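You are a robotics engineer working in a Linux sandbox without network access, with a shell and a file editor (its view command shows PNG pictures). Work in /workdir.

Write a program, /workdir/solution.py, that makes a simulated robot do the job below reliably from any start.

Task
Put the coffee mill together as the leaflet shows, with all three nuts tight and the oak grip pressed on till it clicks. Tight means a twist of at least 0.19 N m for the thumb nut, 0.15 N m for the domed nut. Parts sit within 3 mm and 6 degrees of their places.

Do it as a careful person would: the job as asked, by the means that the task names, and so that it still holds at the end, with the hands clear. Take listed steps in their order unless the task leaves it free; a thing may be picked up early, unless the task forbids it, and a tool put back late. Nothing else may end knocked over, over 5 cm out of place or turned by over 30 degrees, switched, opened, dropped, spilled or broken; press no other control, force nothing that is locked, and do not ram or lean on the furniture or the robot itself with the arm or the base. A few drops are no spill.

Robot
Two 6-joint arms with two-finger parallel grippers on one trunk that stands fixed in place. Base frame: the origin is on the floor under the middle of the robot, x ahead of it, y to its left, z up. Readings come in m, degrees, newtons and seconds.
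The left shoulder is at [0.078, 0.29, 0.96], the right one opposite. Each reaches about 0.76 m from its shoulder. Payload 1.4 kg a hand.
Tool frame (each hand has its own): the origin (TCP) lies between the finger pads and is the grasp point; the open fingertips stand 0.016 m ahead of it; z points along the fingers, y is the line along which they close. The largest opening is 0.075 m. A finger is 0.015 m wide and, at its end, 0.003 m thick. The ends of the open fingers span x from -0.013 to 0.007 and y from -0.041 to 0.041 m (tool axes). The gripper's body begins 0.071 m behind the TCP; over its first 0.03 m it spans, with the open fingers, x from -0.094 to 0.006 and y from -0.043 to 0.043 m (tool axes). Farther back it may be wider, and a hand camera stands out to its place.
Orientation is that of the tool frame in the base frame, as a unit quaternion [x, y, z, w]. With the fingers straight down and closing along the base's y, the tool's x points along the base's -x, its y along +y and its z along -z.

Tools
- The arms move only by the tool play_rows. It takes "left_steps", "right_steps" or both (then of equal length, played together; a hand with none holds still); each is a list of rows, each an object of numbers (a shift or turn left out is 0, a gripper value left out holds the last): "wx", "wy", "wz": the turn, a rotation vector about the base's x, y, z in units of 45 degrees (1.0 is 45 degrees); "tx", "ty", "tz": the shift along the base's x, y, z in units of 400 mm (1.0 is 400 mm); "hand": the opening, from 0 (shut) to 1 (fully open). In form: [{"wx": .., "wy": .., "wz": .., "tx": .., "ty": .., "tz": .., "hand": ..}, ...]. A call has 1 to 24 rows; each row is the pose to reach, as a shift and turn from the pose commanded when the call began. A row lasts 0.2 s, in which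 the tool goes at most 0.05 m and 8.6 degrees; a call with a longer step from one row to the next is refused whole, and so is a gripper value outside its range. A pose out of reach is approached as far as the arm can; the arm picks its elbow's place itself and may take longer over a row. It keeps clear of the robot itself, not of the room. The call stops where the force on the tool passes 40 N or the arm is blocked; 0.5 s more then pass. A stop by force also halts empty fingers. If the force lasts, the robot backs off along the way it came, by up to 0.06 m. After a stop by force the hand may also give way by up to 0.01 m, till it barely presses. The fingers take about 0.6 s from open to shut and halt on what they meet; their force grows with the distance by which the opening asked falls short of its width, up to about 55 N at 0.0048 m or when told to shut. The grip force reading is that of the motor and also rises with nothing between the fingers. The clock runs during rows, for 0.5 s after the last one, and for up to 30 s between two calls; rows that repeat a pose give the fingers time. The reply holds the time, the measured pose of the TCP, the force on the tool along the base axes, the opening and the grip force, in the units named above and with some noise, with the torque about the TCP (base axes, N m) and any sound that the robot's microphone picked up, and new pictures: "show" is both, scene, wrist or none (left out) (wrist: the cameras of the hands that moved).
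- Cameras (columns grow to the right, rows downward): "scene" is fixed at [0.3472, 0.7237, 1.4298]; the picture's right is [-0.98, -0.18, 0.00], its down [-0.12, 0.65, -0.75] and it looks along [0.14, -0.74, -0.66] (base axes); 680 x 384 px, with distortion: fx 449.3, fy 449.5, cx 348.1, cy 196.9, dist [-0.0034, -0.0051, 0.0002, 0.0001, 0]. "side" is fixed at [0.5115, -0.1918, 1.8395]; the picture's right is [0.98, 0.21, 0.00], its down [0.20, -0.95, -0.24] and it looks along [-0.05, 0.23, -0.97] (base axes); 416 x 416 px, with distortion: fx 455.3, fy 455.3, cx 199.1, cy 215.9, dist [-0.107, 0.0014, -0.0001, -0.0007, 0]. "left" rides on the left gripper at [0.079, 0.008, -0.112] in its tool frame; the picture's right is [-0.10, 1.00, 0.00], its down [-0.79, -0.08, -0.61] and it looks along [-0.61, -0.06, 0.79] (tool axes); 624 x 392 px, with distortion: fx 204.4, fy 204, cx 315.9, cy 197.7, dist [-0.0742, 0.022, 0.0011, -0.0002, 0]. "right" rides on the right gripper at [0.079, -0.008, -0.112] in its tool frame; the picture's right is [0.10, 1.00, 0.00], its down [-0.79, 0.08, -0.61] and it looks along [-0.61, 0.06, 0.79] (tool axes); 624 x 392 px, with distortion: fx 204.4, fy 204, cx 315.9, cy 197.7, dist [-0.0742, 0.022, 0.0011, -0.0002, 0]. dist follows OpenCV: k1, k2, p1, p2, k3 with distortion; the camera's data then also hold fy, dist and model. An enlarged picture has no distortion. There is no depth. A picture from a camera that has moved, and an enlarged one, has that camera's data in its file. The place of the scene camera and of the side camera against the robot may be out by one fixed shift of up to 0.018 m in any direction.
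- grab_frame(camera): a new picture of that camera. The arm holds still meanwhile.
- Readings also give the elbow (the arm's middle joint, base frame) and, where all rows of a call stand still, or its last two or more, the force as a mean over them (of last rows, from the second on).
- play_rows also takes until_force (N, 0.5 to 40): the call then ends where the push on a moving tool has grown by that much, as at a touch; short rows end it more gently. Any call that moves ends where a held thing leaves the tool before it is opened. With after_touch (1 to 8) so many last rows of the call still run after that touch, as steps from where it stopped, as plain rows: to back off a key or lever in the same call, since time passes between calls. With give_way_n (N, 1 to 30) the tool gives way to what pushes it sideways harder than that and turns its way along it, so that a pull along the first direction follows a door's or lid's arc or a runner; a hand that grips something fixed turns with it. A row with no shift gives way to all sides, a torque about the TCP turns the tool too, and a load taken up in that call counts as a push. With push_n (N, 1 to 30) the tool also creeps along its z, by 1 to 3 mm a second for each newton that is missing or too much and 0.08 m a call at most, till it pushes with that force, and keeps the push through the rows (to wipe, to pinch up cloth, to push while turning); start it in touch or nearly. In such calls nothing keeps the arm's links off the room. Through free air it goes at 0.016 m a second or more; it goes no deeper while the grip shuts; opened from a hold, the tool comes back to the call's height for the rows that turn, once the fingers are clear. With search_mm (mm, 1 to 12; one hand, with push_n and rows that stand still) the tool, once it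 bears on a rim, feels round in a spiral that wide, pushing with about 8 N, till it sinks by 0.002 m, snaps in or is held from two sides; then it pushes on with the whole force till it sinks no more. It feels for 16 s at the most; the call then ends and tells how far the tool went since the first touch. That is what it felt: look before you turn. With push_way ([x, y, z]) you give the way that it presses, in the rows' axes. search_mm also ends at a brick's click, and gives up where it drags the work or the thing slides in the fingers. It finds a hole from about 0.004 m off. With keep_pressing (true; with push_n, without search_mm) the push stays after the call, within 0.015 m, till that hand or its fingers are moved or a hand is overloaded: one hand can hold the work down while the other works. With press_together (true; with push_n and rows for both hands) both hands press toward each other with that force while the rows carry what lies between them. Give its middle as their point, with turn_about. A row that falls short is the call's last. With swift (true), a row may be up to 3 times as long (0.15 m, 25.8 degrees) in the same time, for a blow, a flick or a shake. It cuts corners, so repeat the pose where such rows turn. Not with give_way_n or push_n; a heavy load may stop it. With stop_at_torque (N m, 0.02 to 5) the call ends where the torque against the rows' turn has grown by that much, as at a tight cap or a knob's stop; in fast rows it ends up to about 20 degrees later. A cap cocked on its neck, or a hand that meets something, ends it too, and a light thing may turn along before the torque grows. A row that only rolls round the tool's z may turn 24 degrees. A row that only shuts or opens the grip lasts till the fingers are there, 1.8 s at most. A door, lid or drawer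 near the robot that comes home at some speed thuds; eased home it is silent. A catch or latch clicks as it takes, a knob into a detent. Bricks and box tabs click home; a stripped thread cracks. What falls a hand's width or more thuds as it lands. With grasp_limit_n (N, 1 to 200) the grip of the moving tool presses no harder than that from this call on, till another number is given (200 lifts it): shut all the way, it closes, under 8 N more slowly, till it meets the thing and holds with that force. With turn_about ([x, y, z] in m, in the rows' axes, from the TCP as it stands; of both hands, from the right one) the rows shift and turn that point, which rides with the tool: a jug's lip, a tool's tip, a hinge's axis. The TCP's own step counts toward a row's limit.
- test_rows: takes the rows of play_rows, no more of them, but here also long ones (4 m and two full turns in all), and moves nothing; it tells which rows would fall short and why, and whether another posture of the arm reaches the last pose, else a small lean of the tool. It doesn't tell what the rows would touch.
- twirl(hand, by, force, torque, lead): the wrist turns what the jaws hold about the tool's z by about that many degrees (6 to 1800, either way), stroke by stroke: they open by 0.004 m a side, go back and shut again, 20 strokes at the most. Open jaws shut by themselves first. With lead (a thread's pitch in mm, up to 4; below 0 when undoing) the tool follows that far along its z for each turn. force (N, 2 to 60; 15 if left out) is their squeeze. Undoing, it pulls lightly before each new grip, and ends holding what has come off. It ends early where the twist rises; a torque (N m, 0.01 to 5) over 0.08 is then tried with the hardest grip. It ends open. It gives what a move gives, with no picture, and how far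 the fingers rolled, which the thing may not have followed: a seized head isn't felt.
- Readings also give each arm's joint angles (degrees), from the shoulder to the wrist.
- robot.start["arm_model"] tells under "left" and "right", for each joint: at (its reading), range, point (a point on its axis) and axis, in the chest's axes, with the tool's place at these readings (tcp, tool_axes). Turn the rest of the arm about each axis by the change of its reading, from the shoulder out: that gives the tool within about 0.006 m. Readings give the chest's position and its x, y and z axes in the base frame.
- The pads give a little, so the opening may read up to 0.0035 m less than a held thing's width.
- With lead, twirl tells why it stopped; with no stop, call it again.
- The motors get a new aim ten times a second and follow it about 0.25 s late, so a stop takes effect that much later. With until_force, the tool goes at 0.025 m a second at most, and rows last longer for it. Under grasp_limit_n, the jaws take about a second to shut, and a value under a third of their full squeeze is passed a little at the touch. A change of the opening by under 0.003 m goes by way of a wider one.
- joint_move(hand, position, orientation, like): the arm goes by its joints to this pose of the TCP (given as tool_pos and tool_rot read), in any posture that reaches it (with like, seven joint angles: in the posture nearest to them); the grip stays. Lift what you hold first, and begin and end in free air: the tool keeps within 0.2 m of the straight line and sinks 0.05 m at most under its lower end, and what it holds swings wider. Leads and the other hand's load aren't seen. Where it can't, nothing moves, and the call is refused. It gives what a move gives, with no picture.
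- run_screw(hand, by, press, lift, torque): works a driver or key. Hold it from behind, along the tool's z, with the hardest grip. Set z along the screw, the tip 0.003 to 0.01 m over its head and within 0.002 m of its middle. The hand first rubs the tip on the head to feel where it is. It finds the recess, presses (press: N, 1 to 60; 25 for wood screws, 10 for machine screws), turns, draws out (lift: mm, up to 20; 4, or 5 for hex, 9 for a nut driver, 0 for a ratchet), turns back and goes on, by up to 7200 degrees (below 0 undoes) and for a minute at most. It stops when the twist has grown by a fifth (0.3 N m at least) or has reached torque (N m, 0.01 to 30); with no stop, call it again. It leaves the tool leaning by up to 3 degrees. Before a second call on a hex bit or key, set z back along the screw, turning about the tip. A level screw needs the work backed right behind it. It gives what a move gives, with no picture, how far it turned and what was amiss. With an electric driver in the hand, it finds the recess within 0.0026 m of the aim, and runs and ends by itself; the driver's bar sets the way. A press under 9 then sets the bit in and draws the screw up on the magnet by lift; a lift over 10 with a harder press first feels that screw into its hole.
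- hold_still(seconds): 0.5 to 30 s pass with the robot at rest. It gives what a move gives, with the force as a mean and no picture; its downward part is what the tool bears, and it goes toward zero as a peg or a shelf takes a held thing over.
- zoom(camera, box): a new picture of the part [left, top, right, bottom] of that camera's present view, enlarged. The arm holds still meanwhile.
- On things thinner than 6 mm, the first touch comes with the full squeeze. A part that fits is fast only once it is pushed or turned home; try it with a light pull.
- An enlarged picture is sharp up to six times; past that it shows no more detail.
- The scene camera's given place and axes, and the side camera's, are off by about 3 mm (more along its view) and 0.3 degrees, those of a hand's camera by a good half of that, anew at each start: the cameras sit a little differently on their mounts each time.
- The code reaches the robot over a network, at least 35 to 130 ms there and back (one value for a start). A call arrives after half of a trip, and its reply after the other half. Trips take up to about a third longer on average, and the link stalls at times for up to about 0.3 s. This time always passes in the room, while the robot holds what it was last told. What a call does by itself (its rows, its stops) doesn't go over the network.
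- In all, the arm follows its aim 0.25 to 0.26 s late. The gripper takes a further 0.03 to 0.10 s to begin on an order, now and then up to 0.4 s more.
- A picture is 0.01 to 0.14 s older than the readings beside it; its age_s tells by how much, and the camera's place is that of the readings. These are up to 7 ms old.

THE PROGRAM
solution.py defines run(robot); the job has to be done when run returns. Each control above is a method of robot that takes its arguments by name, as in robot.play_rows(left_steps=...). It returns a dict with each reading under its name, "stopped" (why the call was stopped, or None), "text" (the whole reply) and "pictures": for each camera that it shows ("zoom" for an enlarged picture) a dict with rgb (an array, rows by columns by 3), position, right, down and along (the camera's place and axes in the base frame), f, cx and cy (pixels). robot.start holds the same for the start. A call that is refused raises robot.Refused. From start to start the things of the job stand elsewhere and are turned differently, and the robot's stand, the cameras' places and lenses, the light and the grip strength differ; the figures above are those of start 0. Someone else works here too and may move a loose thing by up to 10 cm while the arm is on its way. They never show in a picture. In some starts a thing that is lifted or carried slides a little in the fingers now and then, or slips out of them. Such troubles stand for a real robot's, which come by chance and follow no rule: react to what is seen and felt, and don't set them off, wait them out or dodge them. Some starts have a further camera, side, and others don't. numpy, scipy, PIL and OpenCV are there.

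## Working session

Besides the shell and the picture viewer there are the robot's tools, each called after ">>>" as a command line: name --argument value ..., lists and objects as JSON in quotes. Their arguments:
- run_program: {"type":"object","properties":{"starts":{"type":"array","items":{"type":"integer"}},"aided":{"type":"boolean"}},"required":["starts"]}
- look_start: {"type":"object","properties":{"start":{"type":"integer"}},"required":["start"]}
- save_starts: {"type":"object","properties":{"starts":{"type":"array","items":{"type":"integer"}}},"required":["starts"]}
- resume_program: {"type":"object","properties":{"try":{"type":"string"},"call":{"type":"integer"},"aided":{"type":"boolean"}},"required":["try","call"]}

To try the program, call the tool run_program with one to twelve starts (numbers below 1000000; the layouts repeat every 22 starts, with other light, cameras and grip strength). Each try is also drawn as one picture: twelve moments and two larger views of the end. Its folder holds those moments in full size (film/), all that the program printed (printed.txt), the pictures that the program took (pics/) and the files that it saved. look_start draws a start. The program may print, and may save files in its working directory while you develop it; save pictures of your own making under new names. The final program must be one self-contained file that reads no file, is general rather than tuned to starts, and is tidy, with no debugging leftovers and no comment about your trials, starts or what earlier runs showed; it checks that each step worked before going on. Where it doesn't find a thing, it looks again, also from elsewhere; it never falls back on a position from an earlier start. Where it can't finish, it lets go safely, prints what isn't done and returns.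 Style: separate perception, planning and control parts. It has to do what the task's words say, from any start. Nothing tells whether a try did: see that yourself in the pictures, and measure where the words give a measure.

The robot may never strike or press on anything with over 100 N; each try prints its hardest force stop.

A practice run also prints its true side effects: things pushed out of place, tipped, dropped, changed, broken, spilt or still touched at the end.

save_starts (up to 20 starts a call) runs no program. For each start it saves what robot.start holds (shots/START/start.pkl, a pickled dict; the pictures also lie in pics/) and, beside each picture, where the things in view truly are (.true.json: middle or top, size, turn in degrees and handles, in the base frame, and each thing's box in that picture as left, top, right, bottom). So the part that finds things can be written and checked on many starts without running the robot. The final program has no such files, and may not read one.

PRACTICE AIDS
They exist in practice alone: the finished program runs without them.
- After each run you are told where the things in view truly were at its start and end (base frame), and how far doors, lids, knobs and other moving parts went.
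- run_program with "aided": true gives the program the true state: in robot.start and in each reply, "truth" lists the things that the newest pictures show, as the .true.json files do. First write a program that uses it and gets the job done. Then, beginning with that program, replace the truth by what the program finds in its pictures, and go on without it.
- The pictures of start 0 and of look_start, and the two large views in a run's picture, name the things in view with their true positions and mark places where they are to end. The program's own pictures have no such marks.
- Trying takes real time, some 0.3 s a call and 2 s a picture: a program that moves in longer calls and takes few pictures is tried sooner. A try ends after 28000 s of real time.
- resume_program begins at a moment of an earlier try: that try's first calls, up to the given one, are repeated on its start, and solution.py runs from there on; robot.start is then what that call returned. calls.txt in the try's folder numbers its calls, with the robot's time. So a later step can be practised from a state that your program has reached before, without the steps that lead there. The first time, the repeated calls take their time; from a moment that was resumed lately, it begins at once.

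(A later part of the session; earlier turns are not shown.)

```bash
cd /workdir; cat src/f_detect.py src/g_plan.py
```

```text
from e_calib import *


# ======================================================================================
# Perception: the table and what stands on it
# ======================================================================================

class Grid:
    """Square cells over a part of the table: rows run along x, columns along y."""

    def __init__(self, low, high, cell):
        self.low, self.cell = np.array(low, float), cell
        self.shape = tuple(np.ceil((np.array(high) - low) / cell).astype(int))

    def index(self, points):
        cells = np.rint((points[..., :2] - self.low) / self.cell).astype(int)
        return np.clip(cells[..., 0], 0, self.shape[0] - 1), np.clip(cells[..., 1], 0, self.shape[1] - 1)

    def place(self, row, column):
        return self.low + self.cell * np.stack([row, column], -1)

    def paint(self, image, points, value):
        """Raise the image to the value over the convex hull of the points."""
        cells = np.stack(self.index(points), -1)
        (a, b), (c, d) = cells.min(0), cells.max(0) + 1
        mask = np.zeros((c - a, d - b), np.uint8)
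        cv2.fillConvexPoly(mask, cv2.convexHull((cells - [a, b])[:, ::-1].astype(np.int32)), 1)
        np.maximum(image[a:c, b:d], value, out=image[a:c, b:d], where=mask > 0)

    def rectify(self, view, image, height):
        """An image of the view as it lies on the level plane at that height; zero outside of it."""
        K = np.array([[view.f, 0, view.centre[0]], [0, view.f, view.centre[1]], [0, 0, 1]])
        H = K @ view.pose.R.T @ np.c_[[0, self.cell, 0], [self.cell, 0, 0], [*self.low, height] - view.pose.p]
        flat = cv2.warpPerspective(image, H, self.shape[::-1], flags=cv2.INTER_LINEAR | cv2.WARP_INVERSE_MAP)
        rows, columns = np.ogrid[:self.shape[0], :self.shape[1]]
        flat[H[2, 0] * columns + H[2, 1] * rows + H[2, 2] < 0.05] = 0
        return flat


FLOOR = Grid((0.0, -0.7), (1.0, 0.8), 2 * MM)


def disc(radius):
    return cv2.getStructuringElement(cv2.MORPH_ELLIPSE, (2 * radius + 1,) * 2)


def tint(rgb):
    """Colour without brightness, and brightness, as logarithms."""
    r, g, b = np.moveaxis(np.log(np.asarray(rgb, np.float32) + 6), -1, 0)
    return np.stack([r - g, b - g, g], -1)


def table_top(views, things):
    """The cells of the floor grid on which the table's bare top shows, or a known thing stands."""
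    seen, bare = np.zeros((2, *FLOOR.shape), np.float32)
    around = np.zeros(FLOOR.shape, np.uint8)
    FLOOR.paint(around, np.array([thing.pose.p for thing in things]), 1)
    flats = []
    for view in views:
        free = FLOOR.rectify(view, free_mask(view), TABLE) == 255
        flats.append((free, tint(FLOOR.rectify(view, cv2.blur(view.rgb, (3, 3)), TABLE)).astype(np.float16)))
    usual = np.median(np.concatenate([colour[free & (around > 0)][::7] for free, colour in flats]), axis=0)
    for free, colour in flats:
        seen += free
        bare += free & (np.abs(colour - usual) < [0.12, 0.12, 1.0]).all(-1)
    top = (bare > 0.3 * seen).astype(np.uint8)
    for thing in things:
        FLOOR.paint(top, thing.pose(thing.shape.corners), 1)
    return cv2.morphologyEx(cv2.morphologyEx(top, cv2.MORPH_CLOSE, disc(5)), cv2.MORPH_OPEN, disc(8)) > 0


def strange_heights(spots, things):
    """The heights of the chest, and of whatever else the spots show above the table."""
    heights = np.full(FLOOR.shape, TABLE, np.float32)
    spots = spots[(spots[:, 2] > TABLE + 0.015) & (spots[:, 0] > 0.3) & (spots[:, :2] < [0.99, 0.79]).all(1)]
    for thing in things:
        corners, local = thing.shape.corners, thing.pose.local(spots)
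        spots = spots[((local < corners.min(0) - 0.02) | (local > corners.max(0) + 0.02)).any(1)]
    for spot in spots:
        near = spots[np.linalg.norm(spots - spot, axis=1) < 0.04]
        if len(near) > 2:
            FLOOR.paint(heights, near, np.median(near[:, 2]))
    heights = cv2.dilate(heights, disc(4))
    FLOOR.paint(heights, CHEST.shape.corners, CHEST.shape.corners[:, 2].max())
    return heights


class Scene:
    """What is known of the table: its things, and which of them make up the mill so far."""

    def __init__(self, things, top, strange):
        self.things, self.top, self.strange = things, top, strange
        self.box = self.first(BOX)
        self.mill = [self.box]

    def first(self, kind):
        return next(thing for thing in self.things if thing.kind is kind)

    def loose(self, kind=None):
        return [thing for thing in self.things if thing not in self.mill and kind in (None, thing.kind)]

    def without(self, *things):
        return [thing for thing in self.things if thing not in things]

    def move_mill(self, pose):
        change = pose @ self.box.pose.inv()
        for thing in self.mill:
            thing.pose = pose if thing is self.box else change @ thing.pose
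from f_detect import *


# ======================================================================================
# Planning
# ======================================================================================

SPARE = 12 * MM
NEVER = np.inf


@cache
def hand_skin(opening_mm):
    parts = [*gripper(Pose(), opening_mm * MM), Body(CAMERA, Pose())]
    return np.concatenate([body.pose(body.shape.skin) for body in parts])


class Relief:
    """How high things stand over each cell of the table, widened by a tight and by a loose margin."""

    def __init__(self, scene, bodies):
        self.heights = scene.strange.copy()
        for body in bodies:
            for solid in body.shape.solids:
                corners = body.pose(solid)
                FLOOR.paint(self.heights, corners, corners[:, 2].max())
        self.tight, self.loose = cv2.dilate(self.heights, disc(1)), cv2.dilate(self.heights, disc(5))

    def room(self, points):
        """The least height of the points above the tight relief, and above what the loose one adds to the table."""
        cells = FLOOR.index(points)
        loose = self.loose[cells]
        return (points[:, 2] - self.tight[cells]).min(), np.where(loose > TABLE + MM, points[:, 2] - loose, 1).min()


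def limbs(arm, q):
    """Points along the underside of the forearm and the wrist."""
    _, points, axes = arm.model.chain(q + arm.calibration.bend(q))
    line = np.concatenate([np.linspace(points[2], points[3], 16), np.linspace(points[3], points[4], 6)])
    return arm.calibration.foot(np.concatenate([line + k * axes[2] - 0.045 * UP for k in (-0.035, -0.012, 0.012, 0.035)]))


def posture(arm, tool):
    """The joints for a tool pose and the cost of that posture."""
    q = arm.calibration.joints(tool)
    if q is None:
        return None, NEVER
    margin = np.minimum(q - arm.model.low, arm.model.high - q).min() / DEG
    if margin < 2.5 or q[2] < 19 * DEG:
        return None, NEVER
    return q, 0.4 * np.exp(-margin / 4) + max(0.0, 1 - q[2] / (55 * DEG)) ** 2 * 4 + 0.03 * q[5] ** 2


def rate(arm, tool, opening, relief, shifts=()):
    """The cost of having the hand at a pose, from which it must also reach by the shifts."""
    q, cost = posture(arm, tool)
    for shift in shifts:
        if cost < NEVER:
            cost += 0.5 * posture(arm, tool.moved(shift))[1]
    if cost == NEVER:
        return NEVER
    tight, loose = relief.room(np.r_[tool(hand_skin(round(opening / MM))), limbs(arm, q)])
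    return NEVER if tight < MM else cost + 0.8 * np.clip(1 - loose / (8 * MM), 0, 1)


def standoff(body, tool):
    """The shift back along the fingers that takes them clear above a body."""
    rise = body.pose(body.shape.corners)[:, 2].max() - tool([0, 0, 0.017])[2] + 0.018
    return -tool.R[:, 2] * np.clip(rise / max(-tool.R[2, 2], 0.5), 0.04, 0.1)


def lifted(arm, q, level, skin):
    """Joints on the way from q until the skin lies above the level: straight up, then back from the shoulder."""
    path, tool = [q], arm.calibration.tool(q)
    straight = True
    while arm.calibration.tool(path[-1])(skin)[:, 2].min() < level and len(path) < 30:
        higher = posture(arm, tool.moved(UP * 0.015 * len(path)))[0] if straight else None
        straight = higher is not None
        path.append(higher if straight else path[-1] - [0, 2.5 * DEG, 0, 0, 0, 0])
    return path


def route(arm, goal, opening, relief, load=None):
    """Joints on a low way that takes the hand, and the load's points in its frame, clear over everything."""
    skin = hand_skin(round(opening / MM))
    skin = skin if load is None else np.r_[skin, load]
    for level in TABLE + np.arange(0.03, 0.34, 0.03):
        up, down = lifted(arm, arm.q, level, skin), lifted(arm, goal, level, skin)
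        across = arm.between(up[-1], down[-1], 0.012)
        for i, q in enumerate(across):
            tight, loose = relief.room(np.r_[arm.calibration.tool(q)(skin), limbs(arm, q)])
            if min(tight, loose) < (0.014 if 0 < i < len(across) - 2 else 0.006):
                break
        else:
            return up[:0:-2][::-1] + down[:0:-2] + [goal]
    raise Trouble("the arm finds no free way")


class Move:
    """An arm takes a thing by a grasp at one of its like poses and brings it to an end pose."""

    def __init__(self, cost=NEVER, arm=None, thing=None, grasp=None, start=None, end=None):
        self.cost, self.arm, self.thing, self.grasp, self.start, self.end = cost, arm, thing, grasp, start, end


def cheapest(moves):
    return min(moves, key=lambda move: move.cost, default=Move())


class Planner:
    """Chooses arms, grasps and places."""

    DRAWER_OUT, DRAWER_IN = Pose([0, -0.184, 0.012]), Pose([0, -0.102, 0.012])

    def __init__(self, scene, arms):
        self.scene, self.arms = scene, arms
        self.shunned = []

    def relief(self, *left_out):
        return Relief(self.scene, self.scene.without(*left_out))

    def taking(self, arm, thing, grasp, pose, relief):
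        """The best of the like poses at which to take or leave a thing that stands at the pose."""
        moves = []
        for like in thing.kind.alike(pose):
            tool = like @ grasp.tool
            if tool.R[2, 2] < -0.4 and abs(tool.R[2, 1]) < 0.55:
                shifts = standoff(Body(thing.shape, pose), tool), 0.03 * UP
                cost = rate(arm, tool, grasp.width + SPARE, relief, shifts) + 1.2 * (1 + tool.R[2, 2])
                cost += sum(a is arm and norm(tool.step_to(t) / np.repeat([0.02, 0.3], 3)) < 1 for a, t in self.shunned)
                moves.append(Move(cost + grasp.cost, arm, thing, grasp, like))
        return cheapest(moves)

    def seating(self, arm, grasp, seat, relief, box):
        """The best of the like poses at which to leave a part in its seat."""
        if seat.kind is DRAWER:
            tool = box @ self.DRAWER_IN @ grasp.tool
            out = box.R @ (self.DRAWER_OUT.p - self.DRAWER_IN.p)
            cost = rate(arm, tool, grasp.width + 8 * MM, relief, [-0.05 * tool.R[:, 2], out + 0.03 * UP])
            if cost < NEVER:
                cost += rate(arm, tool.moved(out), grasp.width, relief) / 2 + 3 * (1 + tool.R[2, 2])
            return Move(cost, arm, grasp=grasp, end=box @ self.DRAWER_IN)
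        moves = []
        for like in seat.kind.alike(box @ seat.pose):
            tool = like.moved((seat.rest - seat.pose.p[2]) * UP) @ grasp.tool
            rise = (seat.over + 0.014 - seat.rest) * UP
            cost = rate(arm, tool, grasp.width + 8 * MM, relief, [rise, standoff(Body(seat.kind.shape, like), tool)])
            moves.append(Move(2 * cost + 3 * (1 + tool.R[2, 2]), arm, grasp=grasp, end=like))
        return cheapest(moves)

    def seatings(self, seat, relief, box=None):
        moves = [self.seating(arm, grasp, seat, relief, box or self.scene.box.pose)
                 for arm in self.arms for grasp in seat.kind.grasps]
        return sorted((move for move in moves if move.cost < NEVER), key=lambda move: move.cost)

    def direct(self, thing, pose, seatings, relief):
        """The best move that brings a thing from the pose into its seat without putting it down."""
        best = Move()
        for seating in seatings:
            if seating.cost >= best.cost:
                break
            move = self.taking(seating.arm, thing, seating.grasp, pose, relief)
            move.cost, move.end = move.cost + seating.cost, seating.end
            best = cheapest([best, move])
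        return best

    def spots(self, thing, relief, reserved, toward):
        """Free places on the table for a thing, the handiest first."""
        free = self.scene.top & (relief.heights < TABLE + MM) & (reserved == 0)
        space = cv2.distanceTransform(free.astype(np.uint8), cv2.DIST_L2, 5) * FLOOR.cell
        edge = cv2.distanceTransform(self.scene.top.astype(np.uint8), cv2.DIST_L2, 5) * FLOOR.cell
        half = np.ptp(thing.shape.corners, axis=0)[:2] / 2
        rows, columns = np.mgrid[:FLOOR.shape[0]:8, :FLOOR.shape[1]:8].reshape(2, -1)
        places, gap = FLOOR.place(rows, columns), space[rows, columns] - half.min()
        away = np.linalg.norm(places - toward.model.base[:2], axis=1)
        liking = (np.abs(away - 0.36) / 0.1 + np.linalg.norm(places - thing.pose.p[:2], axis=1) / 0.25
                  + np.exp(-(gap - half.max() + half.min()) / 0.03) + 2 * np.exp(-(edge[rows, columns] - half.min()) / 0.03))
        chosen = []
        for i in np.argsort(liking):
            if gap[i] < 0.012 or any(norm(places[i] - other) < 0.04 for other in chosen):
                continue
            poses = [upright([*places[i], TABLE], yaw) @ Pose(-thing.shape.centre * [1, 1, 0])
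                     for yaw in np.arange(0, 2 * np.pi / thing.kind.turns - 1e-6, np.pi / 6)]
            poses = [pose for pose in poses if space[FLOOR.index(pose(thing.shape.skin[::3]))].min() > 0.01]
            if poses:
                chosen.append(places[i])
                yield poses

    def staging(self, thing, seatings, toward, reserved, relief):
        """The best move that puts a thing down elsewhere, counting the cost of seating it from there."""
        takings = [self.taking(arm, thing, grasp, thing.pose, relief) for arm in self.arms for grasp in thing.kind.grasps]
        takings = sorted((move for move in takings if move.cost < NEVER), key=lambda move: move.cost)
        best, tried = Move(), 0
        for poses in islice(self.spots(thing, relief, reserved, toward), 60 * bool(takings)):
            for pose in poses:
                first = Move()
                for taking in takings:
                    if taking.cost < first.cost:
                        leaving = self.taking(taking.arm, thing, taking.grasp, pose, relief)
                        first = cheapest([first, Move(taking.cost + leaving.cost, taking.arm, thing, taking.grasp, taking.start, leaving.start)])
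                if first.cost < best.cost:
                    onward = self.direct(thing, pose, seatings[:12], relief).cost
                    first.cost += min(onward, 8 + 10 * norm(pose.p[:2] - toward.model.base[:2]))
                    best = cheapest([best, first])
            tried += best.cost < NEVER
            if tried > (3 if best.cost < 8 else 12):
                break
        return best

    def next_move(self, seat, reserved):
        """The move that brings a part nearer to this seat, and whether it ends there."""
        things = self.scene.loose(seat.kind)
        seatings = self.seatings(seat, self.relief(*things))
        if not seatings:
            raise Trouble(f"no arm reaches the place of the {seat.kind.name}")
        reliefs = [self.relief(thing) for thing in things]
        move = cheapest(self.direct(thing, thing.pose, seatings, relief) for thing, relief in zip(things, reliefs))
        if move.cost > seatings[0].cost + 2.5:
            other = cheapest(self.staging(thing, seatings, seatings[0].arm, reserved, relief) for thing, relief in zip(things, reliefs))
            if other.cost + 1.5 < move.cost:
                return other, False
        return move, True

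    def lift_off(self, thing):
        """The shifts that raise a thing from the table, and first draw it out if it lies under the chest."""
        skin = thing.pose(thing.shape.skin)
        short = CHEST.shape.corners[:, 0].max() + 0.012 - skin[:, 0].min()
        if short < 0:
            return [0.03 * UP]
        taken = Relief(self.scene, self.scene.without(thing)).heights > np.maximum(self.scene.strange, TABLE + MM)
        space = cv2.distanceTransform((~taken).astype(np.uint8), cv2.DIST_L2, 5) * FLOOR.cell
        shifts = [heading(a) * short / np.cos(a) + 0.003 * UP for a in np.arange(-70, 71, 10) * DEG]
        shift = max(shifts, key=lambda shift: min(space[FLOOR.index(skin + shift)].min(), 0.01) - 0.03 * norm(shift))
        return [0.003 * UP, shift, shift + 0.03 * UP]

    def pushing(self, box, relief):
        """The best way to push the drawer home with shut fingers."""
        home = box @ SEATS[0].pose
        out = box.R @ [0, -0.05, 0]
        return cheapest(Move(rate(arm, home @ push.tool, 0, relief, [out, out + 0.05 * UP]) + 2 * (1 + push.tool.R[2, 2]), arm, grasp=push)
                        for arm in self.arms for push in DRAWER_PUSHES)

    def stroke(self, nut, relief):
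        """The arm and the widest range of azimuths through which it can turn a nut at this pose."""
        best = None, []
        for arm in self.arms:
            outward = np.arctan2(*(nut.p - arm.model.base)[1::-1])
            run = []
            for azimuth in outward + np.arange(100, -101, -10) * DEG:
                tool = Pose(nut([0, 0, 0.019]), tool_turn(azimuth))
                run = run + [azimuth] if rate(arm, tool, 0.034, relief, [0.012 * UP]) < 3 else []
                if len(run) > len(best[1]):
                    best = arm, run
        return best

    def dragging(self, goal):
        """The best grasp by which to slide the box to the goal."""
        box, moves = self.scene.box, []
        bare = Relief(self.scene, [thing for thing in self.scene.things if thing.kind in (RACK, SPINDLE)])
        relief = Relief(self.scene, self.scene.loose() + [Body(STUD_PAIR, box.pose)])
        step = box.pose.step_to(goal)
        for arm in self.arms:
            for grasp in BOX.grasps:
                move = self.taking(arm, box, grasp, box.pose, relief)
                for share in (0.25, 0.5, 0.75, 1.0):
                    if move.cost < NEVER:
                        tool = box.pose.nudged(step * share) @ grasp.tool
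                        move.cost += rate(arm, tool, grasp.width + SPARE, bare, [-0.04 * tool.R[:, 2]]) / 4
                move.end = goal
                moves.append(move)
        return cheapest(moves)

    def swept(self, goal, grid=FLOOR):
        """The cells that the box passes on its way to the goal, and those that its drawer then needs."""
        cells, start = np.zeros(grid.shape, np.uint8), self.scene.box.pose
        step = start.step_to(goal)
        margin = 0.079 + 0.012 * (norm(step) > 0.01)
        for share in np.linspace(0, 1, 2 + int(abs(step[5]) / 0.2 + norm(step[:3]) / 0.03)):
            grid.paint(cells, start.nudged(step * share)([(x, y, 0) for x in (-margin, margin) for y in (-margin, margin)]), 2)
        grid.paint(cells, goal([(x, y, 0) for x in (-0.062, 0.062) for y in (-0.225, 0)]), 1)
        return cells

    def in_the_way(self, cells, grid=FLOOR):
        return [thing for thing in self.scene.loose() if cells[grid.index(thing.pose(thing.shape.skin[::3]))].any()]

    def workable(self, goal):
        """The cost of fitting the drawer and turning the nuts with the box at the goal."""
        fixed = [thing for thing in self.scene.loose() if thing.kind is RACK] + [Body(BOX.shape, goal)]
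        relief = Relief(self.scene, fixed)
        cost = cheapest(self.seatings(SEATS[0], relief, goal)).cost + self.pushing(goal, relief).cost
        if cost < NEVER:
            relief = Relief(self.scene, fixed + [Body(SPINDLE.shape, goal @ SEATS[2].pose)])
            for seat in SEATS:
                if seat.kind in (NUT, DOME):
                    span = len(self.stroke(goal @ seat.pose, relief)[1])
                    cost += NEVER if span < 11 else (21 - span) / 15
        return cost

    def work_place(self):
        """The move that slides the box to where the arms can work on it, past as few parts as may be."""
        scene, start = self.scene, self.scene.box.pose
        coarse = Grid(FLOOR.low, FLOOR.place(*FLOOR.shape), 4 * FLOOR.cell)
        held = cv2.dilate(Relief(scene, scene.loose(RACK)).heights, disc(2))[::4, ::4] > TABLE + MM
        off = ~scene.top[::4, ::4]
        bases = np.array([arm.model.base[:2] for arm in self.arms])
        places = [start.p[:2]] + [(x, y) for x in np.arange(0.26, 0.47, 0.02) for y in np.arange(-0.36, 0.37, 0.03)]
        options = []
        for place in places:
            near, far = np.sort(np.linalg.norm(bases - place, axis=1))
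            if 0.29 < near < 0.4 and far < 0.68:
                for turn in np.arange(-180, 180, 15) * DEG:
                    goal = upright([*place, TABLE], start.yaw + turn)
                    cells = self.swept(goal, coarse)
                    foot = coarse.index(goal([(x, y, 0) for x in (-0.07, 0, 0.07) for y in (-0.07, 0, 0.07)]))
                    if not off[foot].any() and not held[cells > 0].any() and off[cells == 2].mean() < 0.12:
                        cost = (0.5 * len(self.in_the_way(cells, coarse)) + 0.5 * abs(turn) + 3 * norm(goal.p - start.p)
                                + 6 * max(0.0, far - 0.5) + 12 * max(0.0, near - 0.36))
                        options.append((cost, goal))
        best, found = Move(), 0
        for cost, goal in sorted(options, key=lambda option: option[0]):
            if cost + 1 > best.cost or found > 8:
                break
            cost += self.workable(goal)
            if cost < best.cost:
                move = self.dragging(goal) if norm(start.step_to(goal)) > 0.01 else Move(-0.5, end=goal)
                move.cost += cost
                best, found = cheapest([best, move]), found + (move.cost < NEVER)
        return best
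```

```bash
cd /workdir; cat src/h_arm.py src/i_skills.py src/j_job.py
```

```text
from g_plan import *


# ======================================================================================
# Control: one arm
# ======================================================================================

def paces(step, pace):
    """How many rows a shift and turn take."""
    return int(max(norm(step[:3]), norm(step[3:]) / (170 * DEG)) / pace) + 1


class Arm:
    """Moves an arm and takes its pictures.

    The joints trail their aims by their friction, so each aim leads its goal in the way of travel."""

    FRICTION = np.array([0.23, 0.65, 0.35, 0.15, 0.22, 0.22]) * DEG
    WIDEST = 0.075

    def __init__(self, robot, side):
        self.robot, self.side = robot, side
        self.calibration = Calibration(side, robot.start)
        self.model = self.calibration.arm
        self.lens = robot.start["pictures"][side]
        self.load = self.hold = None
        self.read(robot.start)
        self.goal = self.aim = self.q

    def read(self, reply):
        self.reply = reply
        self.q = self.model.joints(reply)
        self.opening = reply[self.side + "_opening"]
        self.force = np.array(reply[self.side + "_force"])
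        if self.load:
            self.load.pose = self.tool @ self.hold

    @property
    def tool(self):
        return self.calibration.tool(self.q)

    @property
    def wanted(self):
        return self.calibration.tool(self.goal)

    def station(self, degrees):
        """Joint angles that are given for the right arm, mirrored for the left."""
        return np.array(degrees) * DEG * [self.model.sign, 1, 1, 1, self.model.sign, self.model.sign]

    def between(self, a, b, pace):
        """Joint angles from a to b, in steps no longer than the pace."""
        n = max(paces(self.model.jacobian(q) @ (b - a), pace) for q in (a, (a + b) / 2, b))
        return [a + (b - a) * k / n for k in range(1, n + 1)]

    def play(self, path, opening=None, pace=0.045, rest=1, touching=False, **options):
        """Run through a list of joint goals. Returns why the robot stopped early, or None."""
        moving = np.ptp([self.goal, *path], axis=0) > 0.04 * DEG
        longest = 0.144 if options.get("swift") else 0.048
        aims, lead = [self.aim], np.zeros(6)
        for goal in path or [self.goal]:
            lead = np.sign(goal - self.goal) * self.FRICTION * moving
            if len(aims) == 1 and pace < 0.02:
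                aims += self.between(self.aim, self.goal + lead, longest)
            for q in self.between(self.goal, goal, pace):
                aims += self.between(aims[-1], q + lead, longest)
            self.goal = goal
        aims = aims[1:] + aims[-1:] * rest
        for first in range(0, len(aims), 24):
            origin, rows = self.model.forward(self.aim), []
            for self.aim in aims[first:first + 24]:
                step = origin.step_to(self.model.forward(self.aim)) / np.repeat([0.4, 45 * DEG], 3)
                rows.append(dict(zip(("tx", "ty", "tz", "wx", "wy", "wz"), step.tolist())))
                if opening is not None:
                    rows[-1]["hand"] = float(np.clip(opening / self.WIDEST, 0, 1))
            self.read(self.robot.play_rows(**{self.side + "_steps": rows}, **options))
            if self.reply["stopped"]:
                self.lose_aim()
                return self.reply["stopped"]
        if not touching:
            miss = self.q - self.goal
            self.aim = self.aim + np.where(np.abs(miss) > self.FRICTION, miss, 0.5 * miss * moving)
            self.goal = self.q
        return None

    def lose_aim(self):
        self.goal = self.aim = self.q

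    def line(self, *poses, pace=0.04, **options):
        """Carry the tool along straight lines."""
        path, here = [], self.wanted
        for pose in poses:
            step = here.step_to(pose)
            n = paces(step, pace)
            path += [self.calibration.joints(here.nudged(step * k / n)) for k in range(1, n + 1)]
            here = pose
        if any(q is None for q in path):
            raise Trouble("the arm does not reach")
        return self.play(path, pace=1.1 * pace, **options)

    def settle(self, pose, within, pace):
        """Go to a pose in free air, and once or twice more if the tool comes to rest off it."""
        for _ in range(3):
            self.line(pose, pace=pace)
            if norm(self.tool.p - pose.p) < within:
                return

    def wrist_step(self, point, shift, turn):
        """The change of the wrist's joints that shifts a point sideways and turns it about the upright."""
        J = (carry(point - self.tool.p) @ self.model.jacobian(self.q))[[0, 1, 5], 3:] * [[1], [1], [0.05]]
        return np.r_[0, 0, 0, np.linalg.solve(J.T @ J + 5e-5 * np.eye(3), J.T @ [*shift[:2], 0.05 * turn])]

    def nudge(self, point, shift, turn=0.0, **options):
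        """Make a small move with the wrist, whose friction is least."""
        return self.play([self.goal + self.wrist_step(point, shift, turn)], **options)

    def grip(self, opening, force=200, touching=True):
        return self.play([], opening, touching=touching, grasp_limit_n=force)

    def view(self, picture):
        return View.of(picture, self.calibration.camera(self.q), gripper(self.tool, self.opening))

    def look(self, points=None, most=6.0):
        """A picture, enlarged to the points if there are any."""
        if points is None:
            reply = self.robot.grab_frame(camera=self.side)
            return self.view(reply["pictures"][self.side])
        size = np.array(self.lens["rgb"].shape[1::-1])
        c = self.calibration.camera(self.q).local(points)
        c = np.clip(c[:, :2] / np.maximum(c[:, 2:], 0.02), -1.6, 1.6)
        square = (c ** 2).sum(1, keepdims=True)
        k1, k2 = self.lens["dist"][:2]
        pixels = np.clip(c * (1 + k1 * square + k2 * square ** 2) * self.lens["f"] + [self.lens["cx"], self.lens["cy"]], 0, size)
        box = size * np.clip((np.ptp(pixels, axis=0) / size).max(), 1 / most, 1)
        corner = np.clip((pixels.min(0) + pixels.max(0) - box) / 2, 0, size - box)
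        reply = self.robot.zoom(camera=self.side, box=[int(x) for x in (*corner, *(corner + box))])
        return self.view(reply["pictures"]["zoom"])
from h_arm import *


# ======================================================================================
# Control: skills
# ======================================================================================

class Lost(Trouble):
    """A thing is not where it was thought to be."""

    def __init__(self, thing):
        super().__init__(f"the {thing.kind.name} is not where it was")
        self.thing = thing


def surround(bodies, margin):
    corners = np.concatenate([body.pose(body.shape.corners[::3]) for body in bodies])
    return np.concatenate([corners + way for way in margin * np.r_[np.eye(3), -np.eye(3)]])


class Worker:
    """What the arms can do with the things of a scene. One arm works while the other is parked."""

    PARK = (-35, -5, 88, 82, 0, 0)
    SURE = 0.4

    def __init__(self, arms, scene):
        self.arms, self.scene, self.planner = arms, scene, Planner(scene, arms)

    # ---- Looking ----

    def sight(self, arm, bodies, cov, margin, view=None):
        view = view or arm.look(surround(bodies, margin))
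        fit = Fit(bodies, cov, [CHEST, *self.scene.without(*bodies)]).locate(view)
        trace(view, fit, bodies[0].kind.name)
        return fit

    def watch(self, arm, thing, slack):
        """Look at a thing at rest, which lies within about the slack (mm) of its supposed place."""
        if thing is self.scene.box:
            return self.watch_mill(arm, slack)
        fit = self.sight(arm, [thing], spread([slack, slack, slack / 2], [0.4, 0.4, slack]), 3 * slack * MM)
        if fit.quality < self.SURE:
            raise Lost(thing)
        thing.pose = fit.pose

    def watch_mill(self, arm, slack):
        fit = self.sight(arm, self.scene.mill, spread(slack, [0.4, 0.4, slack / 2]), slack * MM)
        if fit.quality < self.SURE:
            raise Lost(self.scene.box)
        self.scene.move_mill(fit.pose)

    def watch_load(self, arm):
        """See how the load sits in the fingers."""
        thing = arm.load
        cov = spread([1.5, 1, 1.5], [1.5, 3, 1.5], arm.tool.R, thing.pose.p - arm.tool.p)
        if thing.kind in (RING, SPINDLE):
            cov += spread(0, [0, 0, 8], thing.pose.R)
        fit = self.sight(arm, [thing], cov, 0.008)
        if fit.quality < self.SURE:
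            raise Lost(thing)
        thing.pose, arm.hold = fit.pose, arm.tool.inv() @ fit.pose

    # ---- Travelling ----

    def travel(self, arm, goal, opening=None):
        load = arm.load and arm.hold(arm.load.shape.skin)
        path = route(arm, goal, max(opening or 0, arm.opening), self.planner.relief(arm.load), load)
        stop = arm.play(path, opening)
        status(arm, 'travel')
        if stop:
            raise Trouble(f"the {arm.side} arm was stopped: {stop}")

    def park(self, arm):
        goal = arm.station(self.PARK)
        if np.abs(arm.q - goal).max() > 5 * DEG:
            self.travel(arm, goal)

    def reach(self, arm, tool, opening=None):
        goal = arm.calibration.joints(tool)
        if goal is None:
            raise Trouble(f"the {arm.side} arm does not reach")
        for other in self.arms:
            if other is not arm:
                self.park(other)
        self.travel(arm, goal, opening)

    # ---- Taking and leaving ----

    def close_on(self, move):
        """Put the fingers round a thing and shut them."""
        arm, thing, grasp = move.arm, move.thing, move.grasp
        thing.pose = move.start
        back = standoff(thing, thing.pose @ grasp.tool)
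        self.reach(arm, (thing.pose @ grasp.tool).moved(back), grasp.width + SPARE)
        self.watch(arm, thing, 4)
        if norm(move.start.step_to(thing.pose) * [1, 1, 1, 0, 0, 0.05]) > 0.01:
            raise Trouble(f"the {thing.kind.name} has moved")
        tool = thing.pose @ grasp.tool
        arm.line(tool.moved(back), tool.moved(unit(back) * max(norm(back) - 0.016, 0.012)), pace=0.015)
        self.watch(arm, thing, 1.5)
        arm.settle(thing.pose @ grasp.tool, 1.7 * MM, 0.008)
        log('  off', (arm.tool.inv() @ thing.pose @ grasp.tool).p / MM)
        hold = arm.tool.inv() @ thing.pose
        arm.grip(0, thing.kind.squeeze)
        status(arm, 'grip')
        if abs(arm.opening + 1.5 * MM - grasp.width) > 4 * MM:
            self.let_go(arm, thing, grasp.width + SPARE)
            raise Lost(thing)
        return hold

    def take(self, move):
        arm, thing = move.arm, move.thing
        hold = self.close_on(move)
        arm.load, arm.hold = thing, hold
        arm.line(*[arm.wanted.moved(shift) for shift in self.planner.lift_off(thing)], pace=0.01)
        status(arm, 'lift')
        self.watch_load(arm)

    def let_go(self, arm, thing, opening, back=None):
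        arm.load = None
        arm.grip(opening)
        arm.lose_aim()
        arm.line(arm.tool.moved(standoff(thing, arm.tool) if back is None else back), pace=0.015)

    def leave(self, move):
        """Stand the load on the table."""
        arm, thing = move.arm, move.thing
        self.reach(arm, move.end.moved(0.025 * UP) @ arm.hold.inv())
        self.watch_load(arm)
        arm.line(move.end.moved(0.006 * UP) @ arm.hold.inv(), pace=0.01)
        arm.line(move.end.moved(-0.002 * UP) @ arm.hold.inv(), pace=0.003, touching=True)
        status(arm, 'down')
        thing.pose = upright([*thing.pose.p[:2], TABLE], thing.pose.yaw)
        self.let_go(arm, thing, move.grasp.width + SPARE)
        self.watch(arm, thing, 2)

    def drag(self, move):
        """Slide the box over the table."""
        arm, box = move.arm, move.thing
        hold = self.close_on(move)
        arm.load, arm.hold = box, hold
        start, step = box.pose, box.pose.step_to(move.end)
        arm.line(*[start.nudged(step * share).moved(0.002 * UP) @ hold.inv() for share in np.linspace(0.1, 1, 10)], pace=0.012, touching=True)
        arm.line(arm.wanted.nudged(box.pose.step_to(move.end) * [1, 1, 0, 0, 0, 1]), pace=0.006, touching=True)
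        status(arm, 'dragged')
        self.let_go(arm, box, move.grasp.width + SPARE)
        self.watch_mill(arm, 3)
        log('  box off goal', box.pose.step_to(move.end) / np.repeat([MM, DEG], 3))

    # ---- Fitting ----

    def align(self, arm, place, within, point=(0, 0, 0)):
        """Bring the load to a pose in the box's frame, minding most a point of it."""
        thing, box, mark = arm.load, self.scene.box, Pose(point)
        for _ in range(4):
            self.watch_mill(arm, 1)
            miss = (thing.pose @ mark).step_to(box.pose @ place @ mark)
            log('  miss', miss / np.repeat([MM, DEG], 3))
            if norm(miss[3:]) > 1.2 * DEG or norm(miss[:3]) > 3.5 * MM:
                arm.line(box.pose @ place @ arm.hold.inv(), pace=0.005)
            elif norm(miss[:2]) > within:
                arm.nudge(thing.pose(point), miss[:3], miss[5])
            else:
                return

    def sink(self, arm, depth, pace):
        arm.line(arm.wanted.moved(-self.scene.box.pose.R[:, 2] * depth), pace=pace, touching=True)

    def height(self, thing):
        return self.scene.box.pose.local(thing.pose.p)[2]

    def thread(self, arm, place, gate, seat):
        """Pass the load's foot through an opening. A touch on its rim tells how far off the camera's depth is."""
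        thing, box = arm.load, self.scene.box
        offsets = [np.zeros(3)]
        for offset in offsets:
            above = Pose([*place.p[:2], gate + 0.003] + offset, place.R)
            arm.line(box.pose @ above @ arm.hold.inv(), pace=0.006)
            self.align(arm, above, seat.play)
            self.sink(arm, self.height(thing) - max(gate - 0.008, seat.rest - 0.003), 0.002)
            short = self.height(thing) - gate
            status(arm, f'gate {short / MM:.1f} at {(box.pose.local(thing.pose.p) - place.p)[:2] / MM}')
            if short < -min(4.5 * MM, 0.55 * (gate - seat.rest)):
                return
            if len(offsets) == 1:
                sight = box.pose.R.T @ unit(thing.pose.p - arm.calibration.camera(arm.q).p)
                along = unit(sight * [1, 1, 0])
                guess = along * np.clip(-short * norm(sight[:2]) / max(-sight[2], 0.5), -2 * MM, 2 * MM)
                offsets += [guess + 1.3 * MM * (a * along + b * np.cross(UP, along)) + short * UP
                            for a, b in ((0, 0), (-1, 0), (1, 0), (0, 1), (0, -1), (-2, 0), (2, 0))]
            arm.line(arm.tool.moved(0.004 * UP), pace=0.004)
            self.watch_load(arm)
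        raise Trouble(f"the {thing.kind.name} does not go in")

    def insert(self, move, seat):
        """Thread the load through its gates and leave it where it comes to rest."""
        arm, thing, box = move.arm, move.thing, self.scene.box
        place = box.pose.inv() @ move.end
        over = Pose([*place.p[:2], seat.over + 0.014], place.R)
        self.reach(arm, box.pose @ over @ arm.hold.inv())
        self.watch_load(arm)
        self.watch_mill(arm, 3)
        arm.line(box.pose @ over.moved(-0.006 * UP) @ arm.hold.inv(), pace=0.004)
        if seat.over > seat.gates[0]:
            self.align(arm, over.moved(-0.006 * UP), 1.5 * MM)
        for gate in seat.gates:
            self.thread(arm, place, gate, seat)
        self.sink(arm, box.pose.local((arm.wanted @ arm.hold).p)[2] - seat.rest + 0.003, 0.005)
        status(arm, f'home {(self.height(thing) - seat.rest) / MM:.1f}')
        self.let_go(arm, thing, move.grasp.width + 8 * MM)
        thing.pose = box.pose @ Pose([*place.p[:2], seat.rest], place.R)
        miss = self.inspect(arm, thing, place)
        if norm(miss[:2]) > 3 * MM or not -4 * MM < miss[2] < seat.rest - place.p[2] + 4 * MM:
            raise Trouble(f"the {thing.kind.name} is not in its place")

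    def inspect(self, arm, thing, place):
        """Measure how far a part lies from its place in the box's frame."""
        box, before = self.scene.box, self.scene.box.pose.inv() @ thing.pose
        self.watch_mill(arm, 2)
        thing.pose = box.pose @ before
        cov = spread([0.5, 6, 0.5], 0.5, box.pose.R) if thing.kind is DRAWER else spread([0.7, 0.7, 2], [1, 1, 3], box.pose.R)
        fit = self.sight(arm, [thing], cov, 0.008)
        thing.pose = fit.pose
        miss = place.step_to(box.pose.inv() @ thing.pose)
        log('  SEATED', thing.kind.name, miss / np.repeat([MM, DEG], 3))
        return miss

    def slide_drawer(self, move):
        """Set the drawer's rear end on the ledge of the box and slide it most of the way in."""
        arm, drawer, box = move.arm, move.thing, self.scene.box
        out = Pose(Planner.DRAWER_OUT.p + 1.4 * MM * UP, rot_x(-0.7 * DEG))
        self.reach(arm, box.pose @ out.moved([0, -0.004, 0.03]) @ arm.hold.inv())
        self.watch_load(arm)
        self.watch_mill(arm, 3)
        for _ in range(3):
            arm.line(box.pose @ out.moved(0.004 * UP) @ arm.hold.inv(), pace=0.007)
            self.align(arm, out.moved(0.004 * UP), 1.2 * MM, (0, 0.115, 0))
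            self.sink(arm, box.pose.local(drawer.pose([0, 0.115, 0]))[2] - 0.010, 0.003)
            status(arm, f'ledge {box.pose.local(drawer.pose([0, 0.115, 0])) / MM}')
            arm.line(arm.wanted.moved(0.016 * box.pose.R[:, 1]), pace=0.004, touching=True)
            status(arm, f'entered {box.pose.local(drawer.pose([0, 0.115, 0])) / MM}')
            if box.pose.local(drawer.pose.p)[1] > out.p[1] + 0.008:
                break
            self.watch_load(arm)
        else:
            raise Trouble("the drawer does not enter the box")
        arm.line(box.pose @ Planner.DRAWER_IN @ arm.hold.inv(), pace=0.008, touching=True)
        status(arm, f'in {box.pose.local(drawer.pose.p) / MM}')
        self.let_go(arm, drawer, move.grasp.width + 8 * MM, -0.05 * arm.tool.R[:, 2])
        self.inspect(arm, drawer, Planner.DRAWER_IN)

    def push_drawer(self, drawer):
        box = self.scene.box
        move = self.planner.pushing(box.pose, self.planner.relief(drawer))
        arm = move.arm

        def at(out, up=0.0):
            return box.pose @ SEATS[0].pose.moved([0, -out, up]) @ move.grasp.tool

        out = SEATS[0].pose.p[1] - box.pose.local(drawer.pose.p)[1] + 0.008
        self.reach(arm, at(out, 0.05), 0)
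        self.watch_mill(arm, 3)
        arm.line(at(out), pace=0.012)
        arm.line(at(-0.014), pace=0.005, touching=True)
        status(arm, 'pushed')
        drawer.pose = box.pose @ SEATS[0].pose
        arm.line(at(0.015), at(0.02, 0.05), pace=0.015)
        return self.inspect(arm, drawer, SEATS[0].pose)
from i_skills import *


class Job:
    STATIONS = ((-10, 4, 88, 80, 0, 0), (-15, 30, 62, 82, -8, 60), (5, 38, 52, 82, 10, 95), (15, 28, 56, 76, 0, 0),
                (28, 34, 60, 84, 0, -90), (45, 22, 72, 54, 5, 10), (50, 32, 62, 84, -5, 0), (62, 28, 62, 82, 12, -65),
                (52, 4, 88, 82, -10, -30), (25, 0, 97, 70, 15, 40))
    HALVES = ([32, 50, 312, 226], [312, 50, 592, 226])

    def __init__(self, robot):
        self.arms = [Arm(robot, side) for side in SIDES]
        self.reserved = np.zeros(FLOOR.shape, np.uint8)
        self.done = 0

    def survey(self):
        shots = []
        for arm in self.arms:
            arm.play([arm.station(Worker.PARK)], Arm.WIDEST)
        for arm in self.arms:
            for station in self.STATIONS:
                arm.play([arm.station(station)])
                views = [arm.look()] + [arm.view(arm.robot.zoom(camera=arm.side, box=half)["pictures"]["zoom"]) for half in self.HALVES]
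                shots.append((arm.calibration, arm.q, views))
            arm.play([arm.station(Worker.PARK)])
        adjustment = Adjustment(shots)
        things = true_things(shots)
        adjustment.level([thing for thing in things if thing.pose.tilt < 0.1 and thing.pose.p[2] < 0.742 and thing.kind is not RACK], [])
        self.scene = Scene(things, table_top(adjustment.views, things), strange_heights(adjustment.places[adjustment.sure], things))
        self.worker = Worker(self.arms, self.scene)

    def make_room(self):
        worker, planner = self.worker, self.worker.planner
        plan = planner.work_place()
        log('work place', plan.cost, plan.arm and plan.arm.side, plan.end.p, plan.end.yaw / DEG, 'from', self.scene.box.pose.p, self.scene.box.pose.yaw / DEG)
        self.reserved = planner.swept(plan.end)
        for thing in sorted(planner.in_the_way(self.reserved), key=lambda thing: -thing.pose.p[2]):
            relief = planner.relief(thing)
            seat = next(seat for seat in SEATS if seat.kind is thing.kind)
            seatings = planner.seatings(seat, Relief(self.scene, [Body(BOX.shape, plan.end)]), plan.end)
            move = planner.staging(thing, seatings, seatings[0].arm, self.reserved, relief)
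            log('CLEAR', thing.kind.name, move.cost, move.arm.side, move.end.p)
            worker.take(move)
            worker.leave(move)
        if plan.arm:
            worker.drag(planner.dragging(plan.end))

    def fit(self, seat):
        worker = self.worker
        while True:
            move, seats = worker.planner.next_move(seat, self.reserved)
            log('MOVE', seat.kind.name, seats, move.cost, move.arm.side, move.start.p, 'lean', np.arccos(-(move.end @ move.grasp.tool).R[2, 2]) / DEG)
            worker.take(move)
            if seats:
                break
            worker.leave(move)
        if seat.kind is DRAWER:
            worker.slide_drawer(move)
            worker.push_drawer(move.thing)
        else:
            worker.insert(move, seat)
        self.scene.mill.append(move.thing)

    def run(self):
        steps = [self.survey, self.make_room] + [lambda seat=seat: self.fit(seat) for seat in SEATS]
        for step in steps[self.done:]:
            step()
            self.done += 1
            checkpoint(self)
```

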